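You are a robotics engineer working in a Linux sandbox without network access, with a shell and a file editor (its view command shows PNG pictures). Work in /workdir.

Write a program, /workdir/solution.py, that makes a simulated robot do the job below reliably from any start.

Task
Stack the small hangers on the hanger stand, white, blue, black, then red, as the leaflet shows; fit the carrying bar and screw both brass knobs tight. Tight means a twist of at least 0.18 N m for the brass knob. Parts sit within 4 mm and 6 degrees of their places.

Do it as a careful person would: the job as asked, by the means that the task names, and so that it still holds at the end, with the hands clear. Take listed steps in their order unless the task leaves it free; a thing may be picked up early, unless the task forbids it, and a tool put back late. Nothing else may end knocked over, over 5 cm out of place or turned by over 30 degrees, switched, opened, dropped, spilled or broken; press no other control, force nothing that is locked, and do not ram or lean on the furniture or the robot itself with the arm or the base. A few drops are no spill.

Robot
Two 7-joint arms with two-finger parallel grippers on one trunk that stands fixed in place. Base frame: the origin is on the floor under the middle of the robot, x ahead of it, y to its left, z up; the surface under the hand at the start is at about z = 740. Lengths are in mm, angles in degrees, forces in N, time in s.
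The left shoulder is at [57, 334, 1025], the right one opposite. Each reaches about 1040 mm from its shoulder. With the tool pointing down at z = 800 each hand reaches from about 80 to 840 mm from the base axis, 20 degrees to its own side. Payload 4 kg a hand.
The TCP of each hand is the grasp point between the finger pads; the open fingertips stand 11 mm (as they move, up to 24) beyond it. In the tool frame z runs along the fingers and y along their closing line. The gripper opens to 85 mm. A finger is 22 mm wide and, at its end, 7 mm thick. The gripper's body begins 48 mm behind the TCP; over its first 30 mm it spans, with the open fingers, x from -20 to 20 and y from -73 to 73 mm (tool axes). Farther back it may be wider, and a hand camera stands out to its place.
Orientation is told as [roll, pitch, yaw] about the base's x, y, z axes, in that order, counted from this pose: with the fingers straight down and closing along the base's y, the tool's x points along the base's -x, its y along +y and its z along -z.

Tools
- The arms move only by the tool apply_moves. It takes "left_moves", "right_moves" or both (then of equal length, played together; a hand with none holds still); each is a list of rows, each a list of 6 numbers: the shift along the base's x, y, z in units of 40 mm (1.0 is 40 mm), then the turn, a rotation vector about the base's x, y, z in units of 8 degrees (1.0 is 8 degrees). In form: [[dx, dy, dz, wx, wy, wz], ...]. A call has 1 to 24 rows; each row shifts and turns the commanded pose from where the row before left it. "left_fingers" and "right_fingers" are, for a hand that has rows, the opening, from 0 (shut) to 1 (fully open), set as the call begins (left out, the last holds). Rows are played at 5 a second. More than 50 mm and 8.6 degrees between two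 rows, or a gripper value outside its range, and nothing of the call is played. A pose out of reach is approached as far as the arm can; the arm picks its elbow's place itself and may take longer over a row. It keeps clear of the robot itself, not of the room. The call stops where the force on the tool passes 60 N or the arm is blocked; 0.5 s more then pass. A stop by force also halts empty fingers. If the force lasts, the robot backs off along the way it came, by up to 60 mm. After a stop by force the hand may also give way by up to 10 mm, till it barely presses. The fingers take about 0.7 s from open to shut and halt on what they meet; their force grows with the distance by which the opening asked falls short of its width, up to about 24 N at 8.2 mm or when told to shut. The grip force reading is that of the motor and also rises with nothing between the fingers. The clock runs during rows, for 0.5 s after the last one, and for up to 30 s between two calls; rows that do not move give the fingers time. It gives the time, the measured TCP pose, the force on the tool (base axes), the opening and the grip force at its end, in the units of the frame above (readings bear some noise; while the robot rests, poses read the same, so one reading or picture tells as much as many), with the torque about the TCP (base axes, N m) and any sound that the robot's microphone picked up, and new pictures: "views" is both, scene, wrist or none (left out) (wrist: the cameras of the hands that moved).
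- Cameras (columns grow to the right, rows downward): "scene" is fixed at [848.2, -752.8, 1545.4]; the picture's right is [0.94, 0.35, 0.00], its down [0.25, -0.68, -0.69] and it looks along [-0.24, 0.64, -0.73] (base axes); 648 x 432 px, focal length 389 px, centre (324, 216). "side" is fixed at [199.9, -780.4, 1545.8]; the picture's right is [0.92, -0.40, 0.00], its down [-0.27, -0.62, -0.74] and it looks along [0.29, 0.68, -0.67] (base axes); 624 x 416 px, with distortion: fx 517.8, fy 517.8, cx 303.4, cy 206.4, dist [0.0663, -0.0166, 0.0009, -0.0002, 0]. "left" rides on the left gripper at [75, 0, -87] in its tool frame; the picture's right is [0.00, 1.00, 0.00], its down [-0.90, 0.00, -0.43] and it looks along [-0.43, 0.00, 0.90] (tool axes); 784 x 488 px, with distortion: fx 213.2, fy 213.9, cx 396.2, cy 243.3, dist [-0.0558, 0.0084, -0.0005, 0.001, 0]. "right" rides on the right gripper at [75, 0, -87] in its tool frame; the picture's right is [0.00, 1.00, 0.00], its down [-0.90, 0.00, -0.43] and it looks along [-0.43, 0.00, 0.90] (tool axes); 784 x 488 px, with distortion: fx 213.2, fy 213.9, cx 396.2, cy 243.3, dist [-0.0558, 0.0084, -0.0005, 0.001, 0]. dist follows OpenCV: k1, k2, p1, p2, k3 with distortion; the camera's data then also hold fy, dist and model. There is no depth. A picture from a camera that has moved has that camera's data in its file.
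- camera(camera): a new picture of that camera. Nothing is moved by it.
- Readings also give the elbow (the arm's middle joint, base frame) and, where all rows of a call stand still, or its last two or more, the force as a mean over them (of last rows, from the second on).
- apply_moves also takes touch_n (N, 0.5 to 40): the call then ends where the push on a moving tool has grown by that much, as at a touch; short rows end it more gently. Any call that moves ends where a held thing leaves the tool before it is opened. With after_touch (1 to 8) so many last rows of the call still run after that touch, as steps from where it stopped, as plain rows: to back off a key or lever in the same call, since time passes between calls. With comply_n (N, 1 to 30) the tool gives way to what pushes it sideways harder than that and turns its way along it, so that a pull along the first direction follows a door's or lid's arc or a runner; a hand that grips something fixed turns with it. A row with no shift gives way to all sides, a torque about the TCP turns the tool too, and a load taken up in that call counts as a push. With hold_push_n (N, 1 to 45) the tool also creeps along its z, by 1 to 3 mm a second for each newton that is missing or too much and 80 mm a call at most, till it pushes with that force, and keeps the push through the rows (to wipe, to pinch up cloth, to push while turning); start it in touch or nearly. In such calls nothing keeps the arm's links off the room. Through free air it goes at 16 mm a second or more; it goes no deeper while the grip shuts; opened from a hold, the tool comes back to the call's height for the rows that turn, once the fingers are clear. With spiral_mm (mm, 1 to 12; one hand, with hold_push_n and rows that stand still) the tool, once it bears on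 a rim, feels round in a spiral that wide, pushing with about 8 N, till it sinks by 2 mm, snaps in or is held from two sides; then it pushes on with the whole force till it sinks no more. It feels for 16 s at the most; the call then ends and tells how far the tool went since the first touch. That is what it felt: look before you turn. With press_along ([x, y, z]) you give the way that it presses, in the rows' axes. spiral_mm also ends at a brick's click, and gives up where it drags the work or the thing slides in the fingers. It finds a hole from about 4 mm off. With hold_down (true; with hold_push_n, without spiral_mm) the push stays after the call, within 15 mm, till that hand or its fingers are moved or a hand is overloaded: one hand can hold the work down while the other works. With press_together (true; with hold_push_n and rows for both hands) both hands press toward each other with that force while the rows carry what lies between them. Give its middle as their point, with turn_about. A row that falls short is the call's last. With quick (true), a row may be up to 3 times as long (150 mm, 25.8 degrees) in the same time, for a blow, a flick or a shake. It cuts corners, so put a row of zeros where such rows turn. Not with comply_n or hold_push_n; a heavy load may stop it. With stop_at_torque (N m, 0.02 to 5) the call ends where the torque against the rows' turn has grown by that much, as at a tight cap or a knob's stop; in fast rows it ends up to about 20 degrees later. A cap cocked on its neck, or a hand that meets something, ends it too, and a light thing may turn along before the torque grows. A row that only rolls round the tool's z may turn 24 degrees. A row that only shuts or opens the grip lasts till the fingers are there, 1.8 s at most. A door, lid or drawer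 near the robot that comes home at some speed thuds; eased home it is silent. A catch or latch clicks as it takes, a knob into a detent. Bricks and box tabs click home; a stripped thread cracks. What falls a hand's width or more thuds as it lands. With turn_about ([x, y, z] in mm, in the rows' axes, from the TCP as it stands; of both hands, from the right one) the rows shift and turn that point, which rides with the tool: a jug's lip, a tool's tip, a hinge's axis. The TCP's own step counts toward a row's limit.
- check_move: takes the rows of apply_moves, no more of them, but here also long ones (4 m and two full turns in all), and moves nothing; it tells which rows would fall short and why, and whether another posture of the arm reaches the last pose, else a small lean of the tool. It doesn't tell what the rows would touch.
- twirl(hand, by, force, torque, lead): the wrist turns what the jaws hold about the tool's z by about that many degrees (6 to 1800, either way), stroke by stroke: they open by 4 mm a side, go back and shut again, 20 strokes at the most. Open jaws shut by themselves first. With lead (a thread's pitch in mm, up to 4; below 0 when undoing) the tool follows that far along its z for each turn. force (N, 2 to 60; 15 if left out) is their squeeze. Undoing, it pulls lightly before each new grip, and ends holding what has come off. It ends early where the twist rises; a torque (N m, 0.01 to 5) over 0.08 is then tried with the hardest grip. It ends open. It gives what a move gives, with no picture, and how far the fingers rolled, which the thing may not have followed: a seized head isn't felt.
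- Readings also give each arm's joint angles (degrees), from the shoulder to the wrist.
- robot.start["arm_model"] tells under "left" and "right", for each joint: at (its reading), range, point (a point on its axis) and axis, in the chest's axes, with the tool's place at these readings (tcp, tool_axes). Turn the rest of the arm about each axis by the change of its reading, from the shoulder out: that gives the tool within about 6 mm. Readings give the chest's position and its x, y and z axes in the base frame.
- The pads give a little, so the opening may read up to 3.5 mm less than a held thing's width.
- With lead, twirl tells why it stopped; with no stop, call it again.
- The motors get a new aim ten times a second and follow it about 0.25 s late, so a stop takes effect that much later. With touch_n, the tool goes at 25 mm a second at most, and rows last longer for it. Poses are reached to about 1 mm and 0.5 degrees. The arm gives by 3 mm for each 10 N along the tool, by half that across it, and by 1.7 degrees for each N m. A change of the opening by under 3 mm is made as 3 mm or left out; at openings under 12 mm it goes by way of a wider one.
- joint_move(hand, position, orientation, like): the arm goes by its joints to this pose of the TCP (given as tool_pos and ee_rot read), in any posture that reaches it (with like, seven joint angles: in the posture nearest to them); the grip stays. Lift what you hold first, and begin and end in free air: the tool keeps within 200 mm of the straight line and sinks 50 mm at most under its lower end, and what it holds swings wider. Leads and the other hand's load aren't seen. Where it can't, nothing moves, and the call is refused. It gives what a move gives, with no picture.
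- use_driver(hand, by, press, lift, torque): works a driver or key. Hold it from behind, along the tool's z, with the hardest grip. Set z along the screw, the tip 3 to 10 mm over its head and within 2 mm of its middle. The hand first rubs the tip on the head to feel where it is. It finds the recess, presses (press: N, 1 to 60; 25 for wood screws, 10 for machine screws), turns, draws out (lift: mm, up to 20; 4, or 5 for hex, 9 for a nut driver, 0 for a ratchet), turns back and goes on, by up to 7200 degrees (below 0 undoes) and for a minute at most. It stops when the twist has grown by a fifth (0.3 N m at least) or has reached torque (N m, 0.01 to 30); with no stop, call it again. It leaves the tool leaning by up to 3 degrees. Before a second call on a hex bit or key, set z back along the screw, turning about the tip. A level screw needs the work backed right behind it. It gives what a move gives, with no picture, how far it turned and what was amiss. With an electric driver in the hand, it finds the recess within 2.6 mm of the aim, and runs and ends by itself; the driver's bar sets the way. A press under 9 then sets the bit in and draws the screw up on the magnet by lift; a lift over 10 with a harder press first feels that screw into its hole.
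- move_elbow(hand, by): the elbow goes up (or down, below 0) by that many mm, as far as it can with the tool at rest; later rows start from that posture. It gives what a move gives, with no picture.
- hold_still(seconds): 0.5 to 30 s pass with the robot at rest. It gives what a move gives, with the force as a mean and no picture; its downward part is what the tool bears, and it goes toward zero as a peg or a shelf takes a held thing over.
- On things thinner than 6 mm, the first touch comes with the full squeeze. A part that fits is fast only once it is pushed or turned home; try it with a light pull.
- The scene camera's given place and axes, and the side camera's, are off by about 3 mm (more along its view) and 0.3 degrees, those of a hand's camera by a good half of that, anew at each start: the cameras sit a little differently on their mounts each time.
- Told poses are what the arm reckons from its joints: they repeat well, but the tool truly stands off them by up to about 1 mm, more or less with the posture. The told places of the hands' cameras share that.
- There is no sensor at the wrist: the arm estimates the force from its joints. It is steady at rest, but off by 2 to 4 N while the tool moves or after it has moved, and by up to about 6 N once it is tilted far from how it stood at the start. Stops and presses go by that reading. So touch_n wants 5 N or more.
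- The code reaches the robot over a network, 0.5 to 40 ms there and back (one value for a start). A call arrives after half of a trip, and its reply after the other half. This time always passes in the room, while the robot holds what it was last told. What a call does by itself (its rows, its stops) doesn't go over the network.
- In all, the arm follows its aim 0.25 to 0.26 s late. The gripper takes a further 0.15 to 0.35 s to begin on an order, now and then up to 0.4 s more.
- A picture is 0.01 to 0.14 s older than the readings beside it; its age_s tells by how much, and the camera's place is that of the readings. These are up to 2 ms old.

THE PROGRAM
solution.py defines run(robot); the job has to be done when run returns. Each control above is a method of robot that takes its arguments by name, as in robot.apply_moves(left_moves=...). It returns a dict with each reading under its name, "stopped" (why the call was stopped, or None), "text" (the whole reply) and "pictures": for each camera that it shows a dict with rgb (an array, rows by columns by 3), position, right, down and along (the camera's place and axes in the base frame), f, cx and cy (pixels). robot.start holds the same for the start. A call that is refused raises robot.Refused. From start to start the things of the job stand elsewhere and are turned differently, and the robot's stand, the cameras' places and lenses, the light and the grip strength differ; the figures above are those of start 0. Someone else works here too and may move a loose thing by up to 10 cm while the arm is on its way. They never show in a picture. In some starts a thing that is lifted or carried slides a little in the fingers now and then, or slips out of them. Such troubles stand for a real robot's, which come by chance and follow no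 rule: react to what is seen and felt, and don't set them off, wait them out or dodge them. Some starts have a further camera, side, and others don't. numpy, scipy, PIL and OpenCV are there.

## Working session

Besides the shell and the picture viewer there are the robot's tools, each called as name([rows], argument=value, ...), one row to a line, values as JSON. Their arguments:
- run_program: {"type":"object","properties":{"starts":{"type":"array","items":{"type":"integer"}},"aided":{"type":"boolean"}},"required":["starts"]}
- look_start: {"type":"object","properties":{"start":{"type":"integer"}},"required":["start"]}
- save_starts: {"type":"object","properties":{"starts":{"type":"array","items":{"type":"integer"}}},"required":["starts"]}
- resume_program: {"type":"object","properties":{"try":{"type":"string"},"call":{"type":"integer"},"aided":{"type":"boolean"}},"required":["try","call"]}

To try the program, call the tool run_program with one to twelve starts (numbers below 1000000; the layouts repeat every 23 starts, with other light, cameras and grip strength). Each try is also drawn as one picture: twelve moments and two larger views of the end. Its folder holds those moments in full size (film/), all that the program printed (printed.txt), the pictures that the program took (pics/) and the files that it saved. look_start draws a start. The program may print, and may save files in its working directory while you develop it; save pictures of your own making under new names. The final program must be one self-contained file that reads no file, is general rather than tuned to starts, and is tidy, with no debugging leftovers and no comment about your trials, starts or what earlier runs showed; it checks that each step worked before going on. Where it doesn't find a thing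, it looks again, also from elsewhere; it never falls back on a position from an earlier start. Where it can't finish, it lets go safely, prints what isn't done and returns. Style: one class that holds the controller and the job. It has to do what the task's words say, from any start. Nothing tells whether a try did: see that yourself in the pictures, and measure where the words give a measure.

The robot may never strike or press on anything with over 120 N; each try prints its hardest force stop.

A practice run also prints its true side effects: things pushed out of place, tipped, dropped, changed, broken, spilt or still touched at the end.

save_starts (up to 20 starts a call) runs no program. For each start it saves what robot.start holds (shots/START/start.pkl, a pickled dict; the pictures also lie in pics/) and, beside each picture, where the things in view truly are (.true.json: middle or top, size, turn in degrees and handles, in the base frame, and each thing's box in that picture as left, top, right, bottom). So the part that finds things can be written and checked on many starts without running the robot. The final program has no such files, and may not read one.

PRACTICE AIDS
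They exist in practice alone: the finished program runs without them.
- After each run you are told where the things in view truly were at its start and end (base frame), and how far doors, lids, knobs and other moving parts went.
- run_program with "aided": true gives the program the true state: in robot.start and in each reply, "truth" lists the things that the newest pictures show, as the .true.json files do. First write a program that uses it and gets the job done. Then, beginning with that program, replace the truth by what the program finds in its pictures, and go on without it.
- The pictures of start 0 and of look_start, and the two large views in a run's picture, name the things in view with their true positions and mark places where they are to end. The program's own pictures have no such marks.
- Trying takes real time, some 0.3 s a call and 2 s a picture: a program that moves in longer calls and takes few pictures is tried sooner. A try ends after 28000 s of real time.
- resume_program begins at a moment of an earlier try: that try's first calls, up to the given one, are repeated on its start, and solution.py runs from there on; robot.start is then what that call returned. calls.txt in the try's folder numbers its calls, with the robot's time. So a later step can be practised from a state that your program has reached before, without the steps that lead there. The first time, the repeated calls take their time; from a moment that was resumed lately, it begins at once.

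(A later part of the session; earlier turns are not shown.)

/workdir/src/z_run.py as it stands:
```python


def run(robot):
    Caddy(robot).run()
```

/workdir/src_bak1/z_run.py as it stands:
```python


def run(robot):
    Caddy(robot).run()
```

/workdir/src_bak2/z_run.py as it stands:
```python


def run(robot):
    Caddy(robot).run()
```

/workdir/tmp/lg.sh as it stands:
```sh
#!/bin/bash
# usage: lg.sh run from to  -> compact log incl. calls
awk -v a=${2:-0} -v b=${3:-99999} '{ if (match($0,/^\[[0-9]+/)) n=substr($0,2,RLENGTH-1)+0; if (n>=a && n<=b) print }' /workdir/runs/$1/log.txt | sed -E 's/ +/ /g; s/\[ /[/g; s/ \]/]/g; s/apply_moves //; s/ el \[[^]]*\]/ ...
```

run_program(starts=[20,1,4,13,6,8,12,17], aided=true)

```text
start 20: the program ran to its end; ended at 1746 s after 837 calls; force stops 0; side effects: caddy knob0 was dropped, not set down; caddy bar was dropped, not set down; picture: runs/027_start20/film.png
truly, at the start (base frame, mm): hanger stand middle [619.0, 48.0, 800.0], turned -90.0 degrees; small hanger middle [423.0, -174.0, 745.0], turned 80.0 degrees; small hanger middle [731.0, 355.0, 745.0], turned -87.0 degrees; small hanger middle [382.0, 345.0, 745.0], turned 83.0 degrees; small hanger middle [659.0, -347.0, 745.0], turned -107.0 degrees; carrying bar middle [759.0, -8.0, 746.0], turned -76.0 degrees; brass knob middle [497.0, 28.0, 751.0], turned 128.0 degrees; brass knob middle [491.0, 122.0, 751.0], turned 173.0 degrees
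truly, at the end (base frame, mm): hanger stand middle [618.0, 48.0, 800.0], turned -90.0 degrees; small hanger middle [651.0, 48.0, 765.0], turned -90.0 degrees; small hanger middle [652.0, 49.0, 775.0], turned -90.0 degrees; small hanger middle [652.0, 49.0, 785.0], turned -90.0 degrees; small hanger middle [650.0, 48.0, 795.0], turned -90.0 degrees; carrying bar middle [591.0, 47.0, 841.0], turned -90.0 degrees; brass knob middle [590.0, -74.0, 859.0], turned -36.0 degrees; brass knob middle [590.0, 170.0, 859.0], turned -168.0 degrees; drying rod middle [544.0, -658.0, 763.0], turned -90.0 degrees
!409 the right arm stopped: stopped in row 4 (right hand): the held thing left the tool; the co
!498 the right arm stopped: stopped in row 7 (right hand): the held thing left the tool; the co
!551 the left arm stopped: stopped in row 3 (left hand): the held thing left the tool; the comm
All parts are seated and both knobs are tight.
seated 7 tight 2 cpu 209

start 1: the program ran to its end; ended at 2564 s after 1021 calls; force stops 0; side effects: caddy bar was dropped, not set down; caddy knob1 was dropped, not set down; caddy knob0 was dropped, not set down; picture: runs/027_start1/film.png
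truly, at the start (base frame, mm): hanger stand middle [548.0, -35.0, 800.0], turned 178.0 degrees; small hanger middle [450.0, -203.0, 745.0], turned -178.0 degrees; small hanger middle [748.0, 355.0, 745.0], turned -90.0 degrees; small hanger middle [494.0, 293.0, 745.0], turned -62.0 degrees; small hanger middle [731.0, -282.0, 745.0], turned -89.0 degrees; carrying bar middle [771.0, 51.0, 746.0], turned -91.0 degrees; brass knob middle [544.0, 83.0, 751.0], turned -69.0 degrees; brass knob middle [570.0, -385.0, 751.0], turned 107.0 degrees
truly, at the end (base frame, mm): hanger stand middle [548.0, -34.0, 800.0], turned 176.0 degrees; small hanger middle [546.0, -66.0, 765.0], turned 176.0 degrees; small hanger middle [546.0, -67.0, 775.0], turned 176.0 degrees; small hanger middle [544.0, -67.0, 785.0], turned 176.0 degrees; small hanger middle [547.0, -67.0, 795.0], turned 176.0 degrees; carrying bar middle [550.0, -6.0, 841.0], turned -4.0 degrees; brass knob middle [672.0, -15.0, 859.0], turned 171.0 degrees; brass knob middle [428.0, 3.0, 859.0], turned -55.0 degrees; drying rod middle [544.0, -658.0, 763.0], turned -90.0 degrees
!62 the right arm stopped: stopped in row 6 (right hand): the held thing left the tool; the co
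!119 the left arm stopped: stopped in row 6 (left hand): the held thing left the tool; the comm
!345 the left arm stopped: stopped in row 4 (left hand): the held thing left the tool; the comm
!680 the left arm stopped: stopped in row 8 (left hand): the held thing left the tool; the comm
All parts are seated and both knobs are tight.
seated 7 tight 2 cpu 179

start 4: the program ran to its end; ended at 1761 s after 856 calls; force stops 0; side effects: caddy knob0 was dropped, not set down; caddy knob1 was dropped, not set down; picture: runs/027_start4/film.png
truly, at the start (base frame, mm): hanger stand middle [660.0, 35.0, 800.0], turned -86.0 degrees; small hanger middle [482.0, -353.0, 745.0], turned 100.0 degrees; small hanger middle [759.0, 365.0, 745.0], turned -94.0 degrees; small hanger middle [401.0, 225.0, 745.0], turned 97.0 degrees; small hanger middle [770.0, -294.0, 745.0], turned -94.0 degrees; carrying bar middle [811.0, 44.0, 746.0], turned -96.0 degrees; brass knob middle [454.0, -5.0, 751.0], turned -131.0 degrees; brass knob middle [518.0, -72.0, 751.0], turned -113.0 degrees
truly, at the end (base frame, mm): hanger stand middle [659.0, 35.0, 800.0], turned -87.0 degrees; small hanger middle [692.0, 37.0, 765.0], turned -87.0 degrees; small hanger middle [692.0, 36.0, 775.0], turned -86.0 degrees; small hanger middle [691.0, 38.0, 785.0], turned -86.0 degrees; small hanger middle [693.0, 38.0, 795.0], turned -87.0 degrees; carrying bar middle [632.0, 32.0, 841.0], turned -87.0 degrees; brass knob middle [625.0, 155.0, 859.0], turned 62.0 degrees; brass knob middle [638.0, -88.0, 859.0], turned 2.0 degrees; drying rod middle [544.0, -658.0, 763.0], turned -90.0 degrees
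!191 the right arm stopped: stopped in row 5 (right hand): the held thing left the tool; the co
!227 the right arm stopped: stopped in row 7 (right hand): the held thing left the tool; the co
All parts are seated and both knobs are tight.
seated 7 tight 2 cpu 181

start 13: the program ran to its end; ended at 1837 s after 891 calls; force stops 0; side effects: caddy knob1 was dropped, not set down; caddy bar was dropped, not set down; picture: runs/027_start13/film.png
truly, at the start (base frame, mm): hanger stand middle [611.0, 101.0, 800.0], turned -94.0 degrees; small hanger middle [454.0, -302.0, 745.0], turned 161.0 degrees; small hanger middle [746.0, 429.0, 745.0], turned -83.0 degrees; small hanger middle [463.0, 493.0, 745.0], turned 62.0 degrees; small hanger middle [734.0, -269.0, 745.0], turned -84.0 degrees; carrying bar middle [798.0, 93.0, 746.0], turned -99.0 degrees; brass knob middle [451.0, 22.0, 751.0], turned 175.0 degrees; brass knob middle [409.0, 206.0, 751.0], turned 34.0 degrees
truly, at the end (base frame, mm): hanger stand middle [611.0, 101.0, 800.0], turned -95.0 degrees; small hanger middle [643.0, 97.0, 765.0], turned -95.0 degrees; small hanger middle [644.0, 98.0, 775.0], turned -95.0 degrees; small hanger middle [643.0, 98.0, 785.0], turned -95.0 degrees; small hanger middle [642.0, 96.0, 795.0], turned -96.0 degrees; carrying bar middle [584.0, 104.0, 841.0], turned 85.0 degrees; brass knob middle [573.0, -18.0, 859.0], turned 142.0 degrees; brass knob middle [594.0, 225.0, 859.0], turned 66.0 degrees; drying rod middle [544.0, -608.0, 763.0], turned -90.0 degrees; drying rod middle [578.0, -608.0, 763.0], turned -90.0 degrees
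!88 the left arm stopped: stopped in row 7 (left hand): the held thing left the tool; the comm
!215 the black cannot be reached
!239 the black cannot be reached
All parts are seated and both knobs are tight.
seated 7 tight 2 cpu 198

start 6: the program ran to its end; ended at 1423 s after 658 calls; force stops 0; side effects: caddy knob1 was dropped, not set down; caddy knob0 was dropped, not set down; picture: runs/027_start6/film.png
truly, at the start (base frame, mm): hanger stand middle [672.0, 113.0, 800.0], turned -87.0 degrees; small hanger middle [545.0, -298.0, 745.0], turned 90.0 degrees; small hanger middle [788.0, 454.0, 745.0], turned -40.0 degrees; small hanger middle [455.0, 415.0, 745.0], turned 80.0 degrees; small hanger middle [748.0, -241.0, 745.0], turned -84.0 degrees; carrying bar middle [818.0, 69.0, 746.0], turned -91.0 degrees; brass knob middle [423.0, -30.0, 751.0], turned 143.0 degrees; brass knob middle [406.0, -126.0, 751.0], turned -50.0 degrees
truly, at the end (base frame, mm): hanger stand middle [672.0, 113.0, 800.0], turned -88.0 degrees; small hanger middle [706.0, 113.0, 765.0], turned -88.0 degrees; small hanger middle [705.0, 113.0, 775.0], turned -88.0 degrees; small hanger middle [705.0, 115.0, 785.0], turned -88.0 degrees; small hanger middle [706.0, 114.0, 795.0], turned -88.0 degrees; carrying bar middle [644.0, 112.0, 841.0], turned -88.0 degrees; brass knob middle [640.0, 234.0, 859.0], turned -172.0 degrees; brass knob middle [649.0, -10.0, 859.0], turned 112.0 degrees; drying rod middle [544.0, -608.0, 763.0], turned -90.0 degrees; drying rod middle [578.0, -608.0, 763.0], turned -90.0 degrees
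All parts are seated and both knobs are tight.
seated 7 tight 2 cpu 152

start 8: the program ran to its end; ended at 659 s after 403 calls; force stops 0; side effects: none; picture: runs/027_start8/film.png
truly, at the start (base frame, mm): hanger stand middle [580.0, 111.0, 800.0], turned 4.0 degrees; small hanger middle [538.0, -168.0, 745.0], turned 80.0 degrees; small hanger middle [764.0, 448.0, 745.0], turned -92.0 degrees; small hanger middle [503.0, 439.0, 745.0], turned -102.0 degrees; small hanger middle [750.0, -237.0, 745.0], turned -82.0 degrees; carrying bar middle [816.0, 78.0, 746.0], turned -97.0 degrees; brass knob middle [449.0, 246.0, 751.0], turned 171.0 degrees; brass knob middle [698.0, -43.0, 751.0], turned 74.0 degrees
truly, at the end (base frame, mm): hanger stand middle [580.0, 111.0, 800.0], turned 4.0 degrees; small hanger middle [579.0, 144.0, 765.0], turned 4.0 degrees; small hanger middle [577.0, 143.0, 775.0], turned 4.0 degrees; small hanger middle [549.0, 297.0, 745.0], turned -78.0 degrees; small hanger middle [750.0, -237.0, 745.0], turned -82.0 degrees; carrying bar middle [816.0, 78.0, 746.0], turned -97.0 degrees; brass knob middle [449.0, 246.0, 751.0], turned 171.0 degrees; brass knob middle [698.0, -43.0, 751.0], turned 74.0 degrees; drying rod middle [544.0, -608.0, 763.0], turned -90.0 degrees; drying rod middle [578.0, -608.0, 763.0], turned -90.0 degrees
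!181 the black cannot be reached
!207 the black cannot be reached
!233 the black cannot be reached
!258 the black cannot be reached
!285 the black cannot be reached
!310 the black cannot be reached
Not done: black, red, bar, first knob, second knob
seated 2 tight 0 cpu 136

start 12: the program ran to its end; ended at 1408 s after 637 calls; force stops 0; side effects: caddy bar was dropped, not set down; caddy knob0 was dropped, not set down; picture: runs/027_start12/film.png
truly, at the start (base frame, mm): hanger stand middle [693.0, 30.0, 800.0], turned 88.0 degrees; small hanger middle [482.0, -228.0, 745.0], turned -6.0 degrees; small hanger middle [747.0, 355.0, 745.0], turned -90.0 degrees; small hanger middle [433.0, 393.0, 745.0], turned 89.0 degrees; small hanger middle [774.0, -304.0, 745.0], turned -73.0 degrees; carrying bar middle [813.0, 26.0, 746.0], turned -91.0 degrees; brass knob middle [563.0, 70.0, 751.0], turned 82.0 degrees; brass knob middle [556.0, -23.0, 751.0], turned 72.0 degrees
truly, at the end (base frame, mm): hanger stand middle [687.0, 33.0, 800.0], turned 88.0 degrees; small hanger middle [656.0, 34.0, 765.0], turned 88.0 degrees; small hanger middle [655.0, 35.0, 775.0], turned 88.0 degrees; small hanger middle [656.0, 36.0, 785.0], turned 88.0 degrees; small hanger middle [656.0, 35.0, 795.0], turned 88.0 degrees; carrying bar middle [716.0, 33.0, 841.0], turned -93.0 degrees; brass knob middle [720.0, 154.0, 859.0], turned 177.0 degrees; brass knob middle [711.0, -90.0, 859.0], turned 45.0 degrees; drying rod middle [544.0, -658.0, 763.0], turned -90.0 degrees
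All parts are seated and both knobs are tight.
seated 7 tight 2 cpu 135

start 17: the program ran to its end; ended at 1406 s after 672 calls; force stops 0; side effects: none; picture: runs/027_start17/film.png
truly, at the start (base frame, mm): hanger stand middle [690.0, -4.0, 800.0], turned -94.0 degrees; small hanger middle [579.0, -319.0, 745.0], turned -88.0 degrees; small hanger middle [778.0, 313.0, 745.0], turned -98.0 degrees; small hanger middle [426.0, 332.0, 745.0], turned 7.0 degrees; small hanger middle [801.0, -365.0, 745.0], turned -72.0 degrees; carrying bar middle [857.0, -14.0, 746.0], turned -87.0 degrees; brass knob middle [569.0, 21.0, 751.0], turned -39.0 degrees; brass knob middle [368.0, -162.0, 751.0], turned 38.0 degrees
truly, at the end (base frame, mm): hanger stand middle [690.0, -4.0, 800.0], turned -94.0 degrees; small hanger middle [723.0, -6.0, 765.0], turned -94.0 degrees; small hanger middle [723.0, -7.0, 775.0], turned -94.0 degrees; small hanger middle [723.0, -5.0, 785.0], turned -94.0 degrees; small hanger middle [720.0, -8.0, 795.0], turned -95.0 degrees; carrying bar middle [662.0, -3.0, 841.0], turned -95.0 degrees; brass knob middle [671.0, 120.0, 859.0], turned -21.0 degrees; brass knob middle [653.0, -123.0, 859.0], turned -35.0 degrees
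All parts are seated and both knobs are tight.
seated 7 tight 2 cpu 111
```

```bash
cd /workdir; W=200 tmp/lg.sh 027_start8 175 182 | grep -E "fit find |TROUBLE|RELAY|SLIDE|match hanger" | cut -c1-170; echo;  W=200 tmp/lg.sh 027_start13 205 270 | grep -E "fit find black|TROUBLE|RELAY|SLIDE|PICK" | cut -c1-170; echo; grep -E "INJECT|TROUBLE|EXAMINE|PUT_DOWN|PICK (first|second)|TIGHTEN|MISS|DROPPED" runs/027_start1/log.txt | grep -v "TROUBLE inj" | sed -E 's/ +/ /g; s/\[ /[/g; s/first knob/k1/; s/second knob/k2/; s/\. / /g' | cut -c1-50 | tr '\n' ';' | cut -c1-2900
```

```text
[181 t349] match hanger [581. 84. 740. 0. 0. 3.] 0.83
[181 t349] fit find stand [36, 37, 38, 39] [582.4 85. 738.2 -0. 0. 4.4] d [0.2 0.4 -1.8 -0. 0. 0.1] n327 sh0.60 err [0.3 1.9 -1.8] 0.4 tilt 0
[181 t349] fit find stand [36, 37, 38, 39] [582.3 85.1 738. -0. 0. 4.4] d [1.3 1. -2. -0. 0. 1.4] n325 sh0.59 err [0.1 2. -2.] 0.4 tilt 0
[181 t349] fit find bar [36, 37, 38, 39] [813.6 77.6 738.3 0. -0. -97.1] d [3.6 -0.8 -1.7 0. -0. 1.9] n249 sh0.62 err [-2.4 -0.4 -1.7] -0.1 tilt 0
[181 t349] match hanger [491. 285. 740. 0. 0. -78.] 0.87
[181 t349] fit find black [36, 37, 38, 39] [491.8 287.4 736.2 0. -0. -78.5] d [-2.2 1.3 -3.8 0. -0. -0.5] n319 sh0.56 err [2.1 2.5 -3.8] -0.5 tilt 0
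[181 t349] match hanger [491. 285. 740. 0. 0. -78.] 0.87
[181 t349] match hanger [485. 282. 740. 0. 0. -78.] 0.53
[181 t349] match hanger [575. 105. 740. 0. 0. 3.] 0.40
[181 t349] match hanger [470. 300. 740. 0. 0. -78.] 0.37
[181 t349] match hanger [476. 219. 740. 0. 0. -78.] 0.27
[181 t349] match hanger [686. -243. 740. 0. 0. -81.] 0.89
[181 t349] fit find red [36, 37, 38, 39] [688.6 -244.9 740.2 -0. -0. -82.2] d [2.3 2.3 0.2 -0. -0. -1.2] n478 sh0.85 err [-1.4 0.3 0.2] -0.2 tilt 0
[181 t349] fit find first knob [36, 37, 38, 39] [698.9 -43.4 738.2 0. 0. 0.2] d [0.9 -1.4 -1.8 0. 0. 0.2] n113 sh0.59 err [0.9 -0.4 -1.8] 0.0 tilt 0
[181 t349] fit find second knob [36, 37, 38, 39] [444.5 245.2 739.7 0. 0. 0.1] d [-4.5 -3.8 -0.3 0. 0. 0.1] n31 sh0.58 err [-4.5 -0.8 -0.3] 0.0 tilt 0
[181 t349] RELAY black
[181 t349] TROUBLE the black cannot be reached ['install', 'fetch', 'relay']

[215 t417] fit find black [40, 41, 42, 43] [582.4 342. 735.2 0. -0. 14.4] d [2.1 2.5 -4.8 0. -0. -0.6] n339 sh0.71 err [2.3 2.6 -4.7] -0.6 tilt 0
[215 t417] RELAY black
[215 t417] TROUBLE the black cannot be reached ['install', 'fetch', 'relay']
[239 t472] fit find black [44, 45, 46, 47] [582.3 341.6 735.5 0.1 -0.1 14.4] d [1.9 2.1 -4.5 0.1 -0.1 -0.6] n358 sh0.75 err [2.2 2.1 -4.5] -0.6 tilt 0
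[239 t472] RELAY black
[239 t472] TROUBLE the black cannot be reached ['install', 'fetch', 'relay']
[265 t531] fit find black [48, 49, 50, 51] [581.5 340.9 736.8 0. -0. 14.4] d [1. 1.7 -3.2 0. -0. -0.6] n356 sh0.75 err [1.4 1.5 -3.1] -0.6 tilt 0
[265 t531] PICK black left [-41.3 50.3 27.1 0. -10. -156.]
[270 t550] fit find black [52] [582.1 340.6 740.9 2.1 -0. 14.1] d [2. -0.5 3.9 -0.1 -0. -0.3] n321 sh0.65 err [2.4 1.1 3.1] -0.9 tilt 0
[270 t550] fit find black [52] [580.9 339.4 741.2 -0. -0. 14.4] d [-0.8 -2.5 1.2 -0. -0. -0.6] n328 sh0.67 err [0.9 0. 1.2] -0.6 tilt 0

[25 t46] INJECT white [490.9 -121.9 850.7 0.2 0.3 ;[62 t116] TROUBLE the right arm stopped: stopped i;[119 t229] TROUBLE the left arm stopped: stopped i;[156 t298] INJECT blue [687.7 356.2 871.1 0.2 0.4 ;[220 t414] INJECT black [439.7 265.1 814.4 0.1 0.1;[282 t530] INJECT red [606.6 -185.3 867.9 0.2 0.3 ;[345 t656] TROUBLE the left arm stopped: stopped i;[383 t727] INJECT bar [712.4 55.2 895.7 -0.1 -0 93;[437 t827] EXAMINE k1;[451 t851] PICK k1 right [0 0 27 0 0 0.];[460 t868] INJECT k1 [574.5 -358.8 897.9 0.3 0.2 8;[488 t916] EXAMINE k1;[499 t939] PICK k1 right [13.5 0 29.1 0 35 0 ];[503 t950] EXAMINE k1;[512 t964] PICK k1 right [13.5 0 29.1 0 35 0 ];[516 t976] EXAMINE k1;[526 t991] PICK k1 right [13.5 0 29.1 0 35 0 ];[536 t1011] PUT_DOWN right [540 200 740 0 0 165.];[546 t1028] EXAMINE k1;[561 t1053] PICK k1 left [0 0 27 0 0 0.];[576 t1080] DROPPED at [-0.4 0.1 -8.4];[577 t1083] TIGHTEN left k1 [122 0 108 0 0 0.];[609 t1638] EXAMINE k2;[621 t1658] PICK k2 right [0 0 27 0 0 0.];[634 t1685] INJECT k2 [561.4 63.4 898.7 0.1 0.2 15;[662 t1734] EXAMINE k2;[671 t1757] PICK k2 left [6.1 0 29 0 15 0 ];[679 t1772] PUT_DOWN left [460 120 740 0 0 -120.];[680 t1775] TROUBLE the left arm stopped: stopped ;[705 t1819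] EXAMINE k2;[714 t1839] PICK k2 right [-16.6 0 -5.3 180 -45 18;[726 t1866] PUT_DOWN right [540 189 752.5 0 85 90 ;[737 t1883] EXAMINE k2;[751 t1908] PICK k2 left [13.5 0 29.1 0 35 0 ];[762 t1928] PUT_DOWN left [540 160 740 0 0 -120.];[771 t1942] EXAMINE k2;[781 t1958] PICK k2 right [0 0 27 0 0 0.];[799 t1993] DROPPED at [0.1 -0.6 -8.1];[800 t1995] TIGHTEN right k2 [-122 0 108 0 0 0.];
```

```bash
cd /workdir; ls; wc -l src/*.py; cat mk.sh; ls runs | tail -20
```

```text
__pycache__
mk.sh
pics
runs
shots
solution.py
src
src_bak1
src_bak2
start0
tmp
   56 src/a_head.py
   20 src/a_init.py
  116 src/b_geom.py
  281 src/c_see.py
  194 src/d_move.py
  110 src/e_plan.py
  188 src/f_find.py
  418 src/g_job.py
    4 src/z_run.py
 1387 total
#!/bin/bash
cd /workdir; cat src/[a-y]_*.py > solution.py
if [ "$1" = final ]; then cat src/z_run.py >> solution.py; else cat tmp/dbg.py "$@" >> solution.py; fi
python3 -m py_compile solution.py && wc -l solution.py
025_start16
025_start17
025_start18
025_start19
025_start4
025_start6
026_start0
026_start11
026_start2
026_start20
026_start22
026_start3
027_start1
027_start12
027_start13
027_start17
027_start20
027_start4
027_start6
027_start8
```

```bash
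cd /workdir; cat src/a_head.py src/a_init.py src/b_geom.py
```

```text
"""Builds the hanger caddy: four hangers on the stand, the carrying bar, two brass knobs screwed tight.

Lengths are in mm and angles in degrees. A frame is a 4 x 4 matrix. A hand's pose is the vector
(x, y, z, roll, pitch, yaw), with the yaw unwrapped. A part's frame has its origin on the underside, midway
between the posts, holes or corners, x along that line and y toward the hook or the stand's apex.
"""
import itertools

import cv2
import numpy as np
from scipy import fft
from scipy.spatial.transform import Rotation

HANDS = ('left', 'right')
HANGERS = ('white', 'blue', 'black', 'red')
KNOBS = ('first knob', 'second knob')
ORDER = HANGERS + ('bar',) + KNOBS
TRIES = 7                       # for each part

TABLE = 740.0
POST = 122.0                    # posts, holes and hanger corners lie this far from the middle
PLATE, SHOULDER, STUD = 20.0, 95.0, 121.0       # heights on the stand
PITCH, THREAD = 1.25, 1900      # of the studs, and the least turn by which a knob can reach the bar
TWIST = 0.3                     # N m, asked of the wrist so that the knob is sure to get its 0.18
HEIGHT = {'hanger': 10.0, 'bar': 13.0, 'knob': 23.0, 'stand': PLATE}
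MIDDLE = {'hanger': (0, 40, 5), 'bar': (0, 0, 6.5), 'knob': (0, 0, 11)}
KNOB_LIES = {0: 11.0, 47: 14.0, 85: 13.5, 180: 12.0}       # the leans at which a knob can rest, and its middle's height

CELL = 3.0                      # of the map of the table
MAP_X, MAP_Y = np.arange(200, 1010, CELL), np.arange(-660, 780, CELL)

# The mix of red, green and blue (in units of the table's) that is higher inside a part than around it.
CONTRAST = {'white': (0, 0, 1), 'blue': (-1, 0, .6), 'black': (-1, 0, 0), 'red': (1, -1.6, 0),
            'wood': (0, -1, 0), 'brass': (.4, .4, -1.2), 'steel': (0, .5, .5), 'bore': (-1, -1, 0)}
ANY = (0, 0, 0)                 # for an edge that may have any contrast

# Edges of a fully open finger pad that the hand's camera sees, in the tool frame.
PAD_EDGES = np.array([[(9.7, 47.5, 10), (9.7, 44, 10)], [(7, 42, 10), (-6, 42.1, 10)],
                      [(-11, 42.8, 4), (-11, 42.8, -24)], [(-10.6, 43.5, -25.9), (-10.6, 45.5, -25.9)]])
# How far a fitted frame may stray: shifts along and turns about x, y and z.
ON_TABLE, TIPPED, PROPPED = (8, 8, 1.5, .15, .15, 4), (8, 8, 1, 3, 3, 15), (10, 10, 15, 8, 8, 6)
IN_HAND = {'hanger': (6, .5, 1, .7, 1.5, .7), 'bar': (6, .5, 1, 1, 1.5, .7), 'knob': (.5, .3, 4, .3, 1, .1)}

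TIP = 23.5                      # the fingertips stand this far beyond the TCP when they hold something
OPENING = {'hanger': 28.0, 'bar': 38.0, 'knob': 44.0, 'stand': 36.0}    # of the fingers, to take a part or let it go
WIDTH = {'hanger': 8.0, 'bar': 26.0, 'knob': 28.0}
SIDE = {'left': 1, 'right': -1}
# The hand behind its fingers, as balls (x, y, z, radius) in the tool frame.
HAND_BALLS = np.array([(81, 0, -99, 21), (58, 30, -155, 22), (58, -30, -155, 22), (-50, 10, -100, 24),
                       (-50, -10, -100, 24), (0, 30, -62, 24), (0, -30, -62, 24), (0, 0, -90, 42), (0, 0, -150, 46),
                       (0, 0, -230, 48), (0, 0, -310, 55)], float)


class Caddy:
    """The controller and the job."""

    def __init__(self, robot):
        self.robot, self.last = robot, robot.start
        self.shapes = self.make_shapes()
        self.mount = {}             # each hand's camera in its tool frame
        self.lens = {}              # and its last view, for its optics
        self.where = {}             # frames of the things that lie or stand somewhere
        self.seated = {}            # frames, in the stand's, of the parts that were seen in their seats
        self.tight = set()          # the knobs that are screwed home
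        self.load = None            # the name of the part in a hand and its frame in the tool's
        self.wall = 520.0           # at the table's left end; taken to be near till it is seen
        self.tried = []             # the (part, hand, grip) of each pick that was begun
        self.setbacks = []          # the part that was due each time something went wrong
        self.shoulder, self.links = {}, {}
        for hand in HANDS:
            model = robot.start['arm_model'][hand]
            joints = np.array([model['point'][1], model['point'][3], model['point'][5], model['tcp']])
            self.shoulder[hand] = robot.start['chest position'] + joints[0] @ np.array(robot.start['chest axes'])
            self.links[hand] = np.linalg.norm(np.diff(joints, axis=0), axis=1)
        self.grips = {kind: self.make_grips(kind) for kind in WIDTH}

    # ------------------------------------------------------------------ frames and shapes

    @staticmethod
    def frame(x=0.0, y=0.0, z=0.0, roll=0.0, pitch=0.0, yaw=0.0):
        f = np.eye(4)
        f[:3, :3] = Rotation.from_euler('xyz', [roll, pitch, yaw], degrees=True).as_matrix()
        f[:3, 3] = x, y, z
        return f

    @classmethod
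    def tool(cls, pose):
        """The tool's frame at a hand pose."""
        return cls.frame(*pose) @ np.diag([-1.0, 1.0, -1.0, 1.0])

    @staticmethod
    def poses_of(tools):
        """The hand poses of tool frames, with the yaw still wrapped."""
        turns = Rotation.from_matrix(tools[..., :3, :3].reshape(-1, 3, 3) * (-1, 1, -1))
        return np.c_[tools[..., :3, 3].reshape(-1, 3), turns.as_euler('xyz', degrees=True)]

    @staticmethod
    def place(f, points):
        return np.asarray(points, float) @ f[:3, :3].T + f[:3, 3]

    @staticmethod
    def heading(f):
        return np.degrees(np.arctan2(f[1, 0], f[0, 0]))

    @staticmethod
    def lean(f):
        return np.degrees(np.arccos(np.clip(f[2, 2], -1, 1)))

    @staticmethod
    def wrap(angle):
        return (angle + 180) % 360 - 180

    @staticmethod
    def kind(name):
        return 'hanger' if name in HANGERS else 'knob' if name in KNOBS else name

    @staticmethod
    def colour(name):
        return name if name in HANGERS else 'brass' if name in KNOBS else 'steel' if name == 'stud' else 'wood'

    def level_pivot(self, name, f):
        """The frame, in a part's, that sits at its middle and is level when the part is at f."""
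        pivot = self.frame(*MIDDLE.get(self.kind(name), ()))
        pivot[:3, :3] = f[:3, :3].T @ self.frame(yaw=self.heading(f))[:3, :3]
        return pivot

    def knob_at(self, place, lean, yaw):
        """The frame of a knob that rests at a place with this lean toward the heading `yaw`."""
        return self.frame(*place[:2, 3], place[2, 3] + KNOB_LIES[lean], 0, lean, yaw) @ self.frame(z=-KNOB_LIES[0])

    @classmethod
    def make_shapes(cls):
        """For each kind of part: its flat outline (rim, normals, distance field) and its round bodies."""
        def arc(x, y, r, start, end):
            a = np.radians(np.linspace(start, end, 2 + int(abs(end - start) / 15)))
            return np.c_[x + r * np.cos(a), y + r * np.sin(a)]

        def body(x, *profile):
            return np.concatenate([np.c_[arc(x, 0, r, 0, 360), np.full(26, z)] for r, z in profile])

        outlines = {
            'hanger': [np.r_[arc(POST, 0, 17, -90, 66), [(19.7, 64.4), (4, 78), (4, 90)], arc(0, 114, 24, -40, 200),
                             [(-19.5, 103.6), (-15.4, 105.1)], arc(0, 114, 16, 200, -35), [(-4, 94.3), (-4, 78), (-19.7, 64.4)],
                             arc(-POST, 0, 17, 114, 270)],
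                       np.r_[arc(POST, 0, 9, 66, -90), arc(-POST, 0, 9, 270, 114), [(-19.5, 56), (19.5, 56)]]],
            'bar': [np.array([(138, -12.8), (138, 12.8), (-138, 12.8), (-138, -12.8)]),
                    arc(POST, 0, 5, 360, 15), arc(-POST, 0, 5, 360, 15)],
            'stand': [np.r_[arc(133, -16, 10, -90, 0), [(143, 20), (30, 82), (-30, 82), (-143, 20)],
                            arc(-133, -16, 10, 180, 270)]],
            'knob': [arc(0, 0, 14, 0, 345)],
            'stud': [arc(0, 0, 4, 0, 345)],
            'leaflet': [np.array([(210, 0), (210, 200), (-210, 200), (-210, 0.0)])]}
        bodies = {'stand': [body(x, (r, low), (r, high)) for x in (POST, -POST)
                            for r, low, high in ((8, PLATE, SHOULDER - 2), (4, SHOULDER, STUD))],
                  'knob': [body(0, (9, 0), (9, 4.8)),
                           body(0, (14, 4.8), (14, 16.8), (13.2, 19.2), (11, 21), (7.5, 22.3), (3, 22.9))],
                  'stud': [body(0, (4, 0), (4, 12), (3, 13))]}
        shapes = {}
        for kind, loops in outlines.items():
            rim, normals = [], []
            for loop in loops:
                for a, b in zip(loop, np.roll(loop, -1, 0)):
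                    length = np.linalg.norm(b - a)
                    n = max(1, round(length))
                    rim.append(a + (np.arange(n)[:, None] + .5) / n * (b - a))
                    normals.append(np.tile([b[1] - a[1], a[0] - b[0]], (n, 1)) / length)
            solid = np.zeros((1001, 1001), np.uint8)
            cv2.fillPoly(solid, [np.round((loop[:, ::-1] + 250) * 32).astype(np.int32) for loop in loops], 1, shift=4)
            field = (cv2.distanceTransform(1 - solid, cv2.DIST_L2, 5) - cv2.distanceTransform(solid, cv2.DIST_L2, 5)) / 2
            shapes[kind] = dict(rim=np.concatenate(rim), normals=np.concatenate(normals), field=field,
                                bodies=bodies.get(kind, []))
        shapes['knob']['bore'] = body(0, (4.4, 0))
        return shapes

    def flat_distance(self, kind, xy):
        """How far points lie outside a part's outline, in its own plane."""
        near = np.clip(xy, -250, 250)
        i = np.round((near + 250) * 2).astype(int)
        return self.shapes[kind]['field'][i[..., 0], i[..., 1]] + np.abs(xy - near).max(-1)

    def distance(self, name, f, points):
        """About how far points lie from the part with frame f; below 0 inside it."""
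        p, kind = (points - f[:3, 3]) @ f[:3, :3], self.kind(name)
        x, y, z = p[..., 0], p[..., 1], p[..., 2]
        if kind == 'leaflet':
            return np.maximum.reduce([.45 * z - .89 * y, np.abs(x) - 215, z - 270])
        d = np.maximum(self.flat_distance(kind, p[..., :2]), np.maximum(-z, z - HEIGHT[kind]))
        if kind == 'stand':
            r = np.hypot(np.abs(x) - POST, y)
            d = np.minimum.reduce([d, np.maximum(r - 8, z - SHOULDER), np.maximum(r - 4, z - STUD)])
        return d
```

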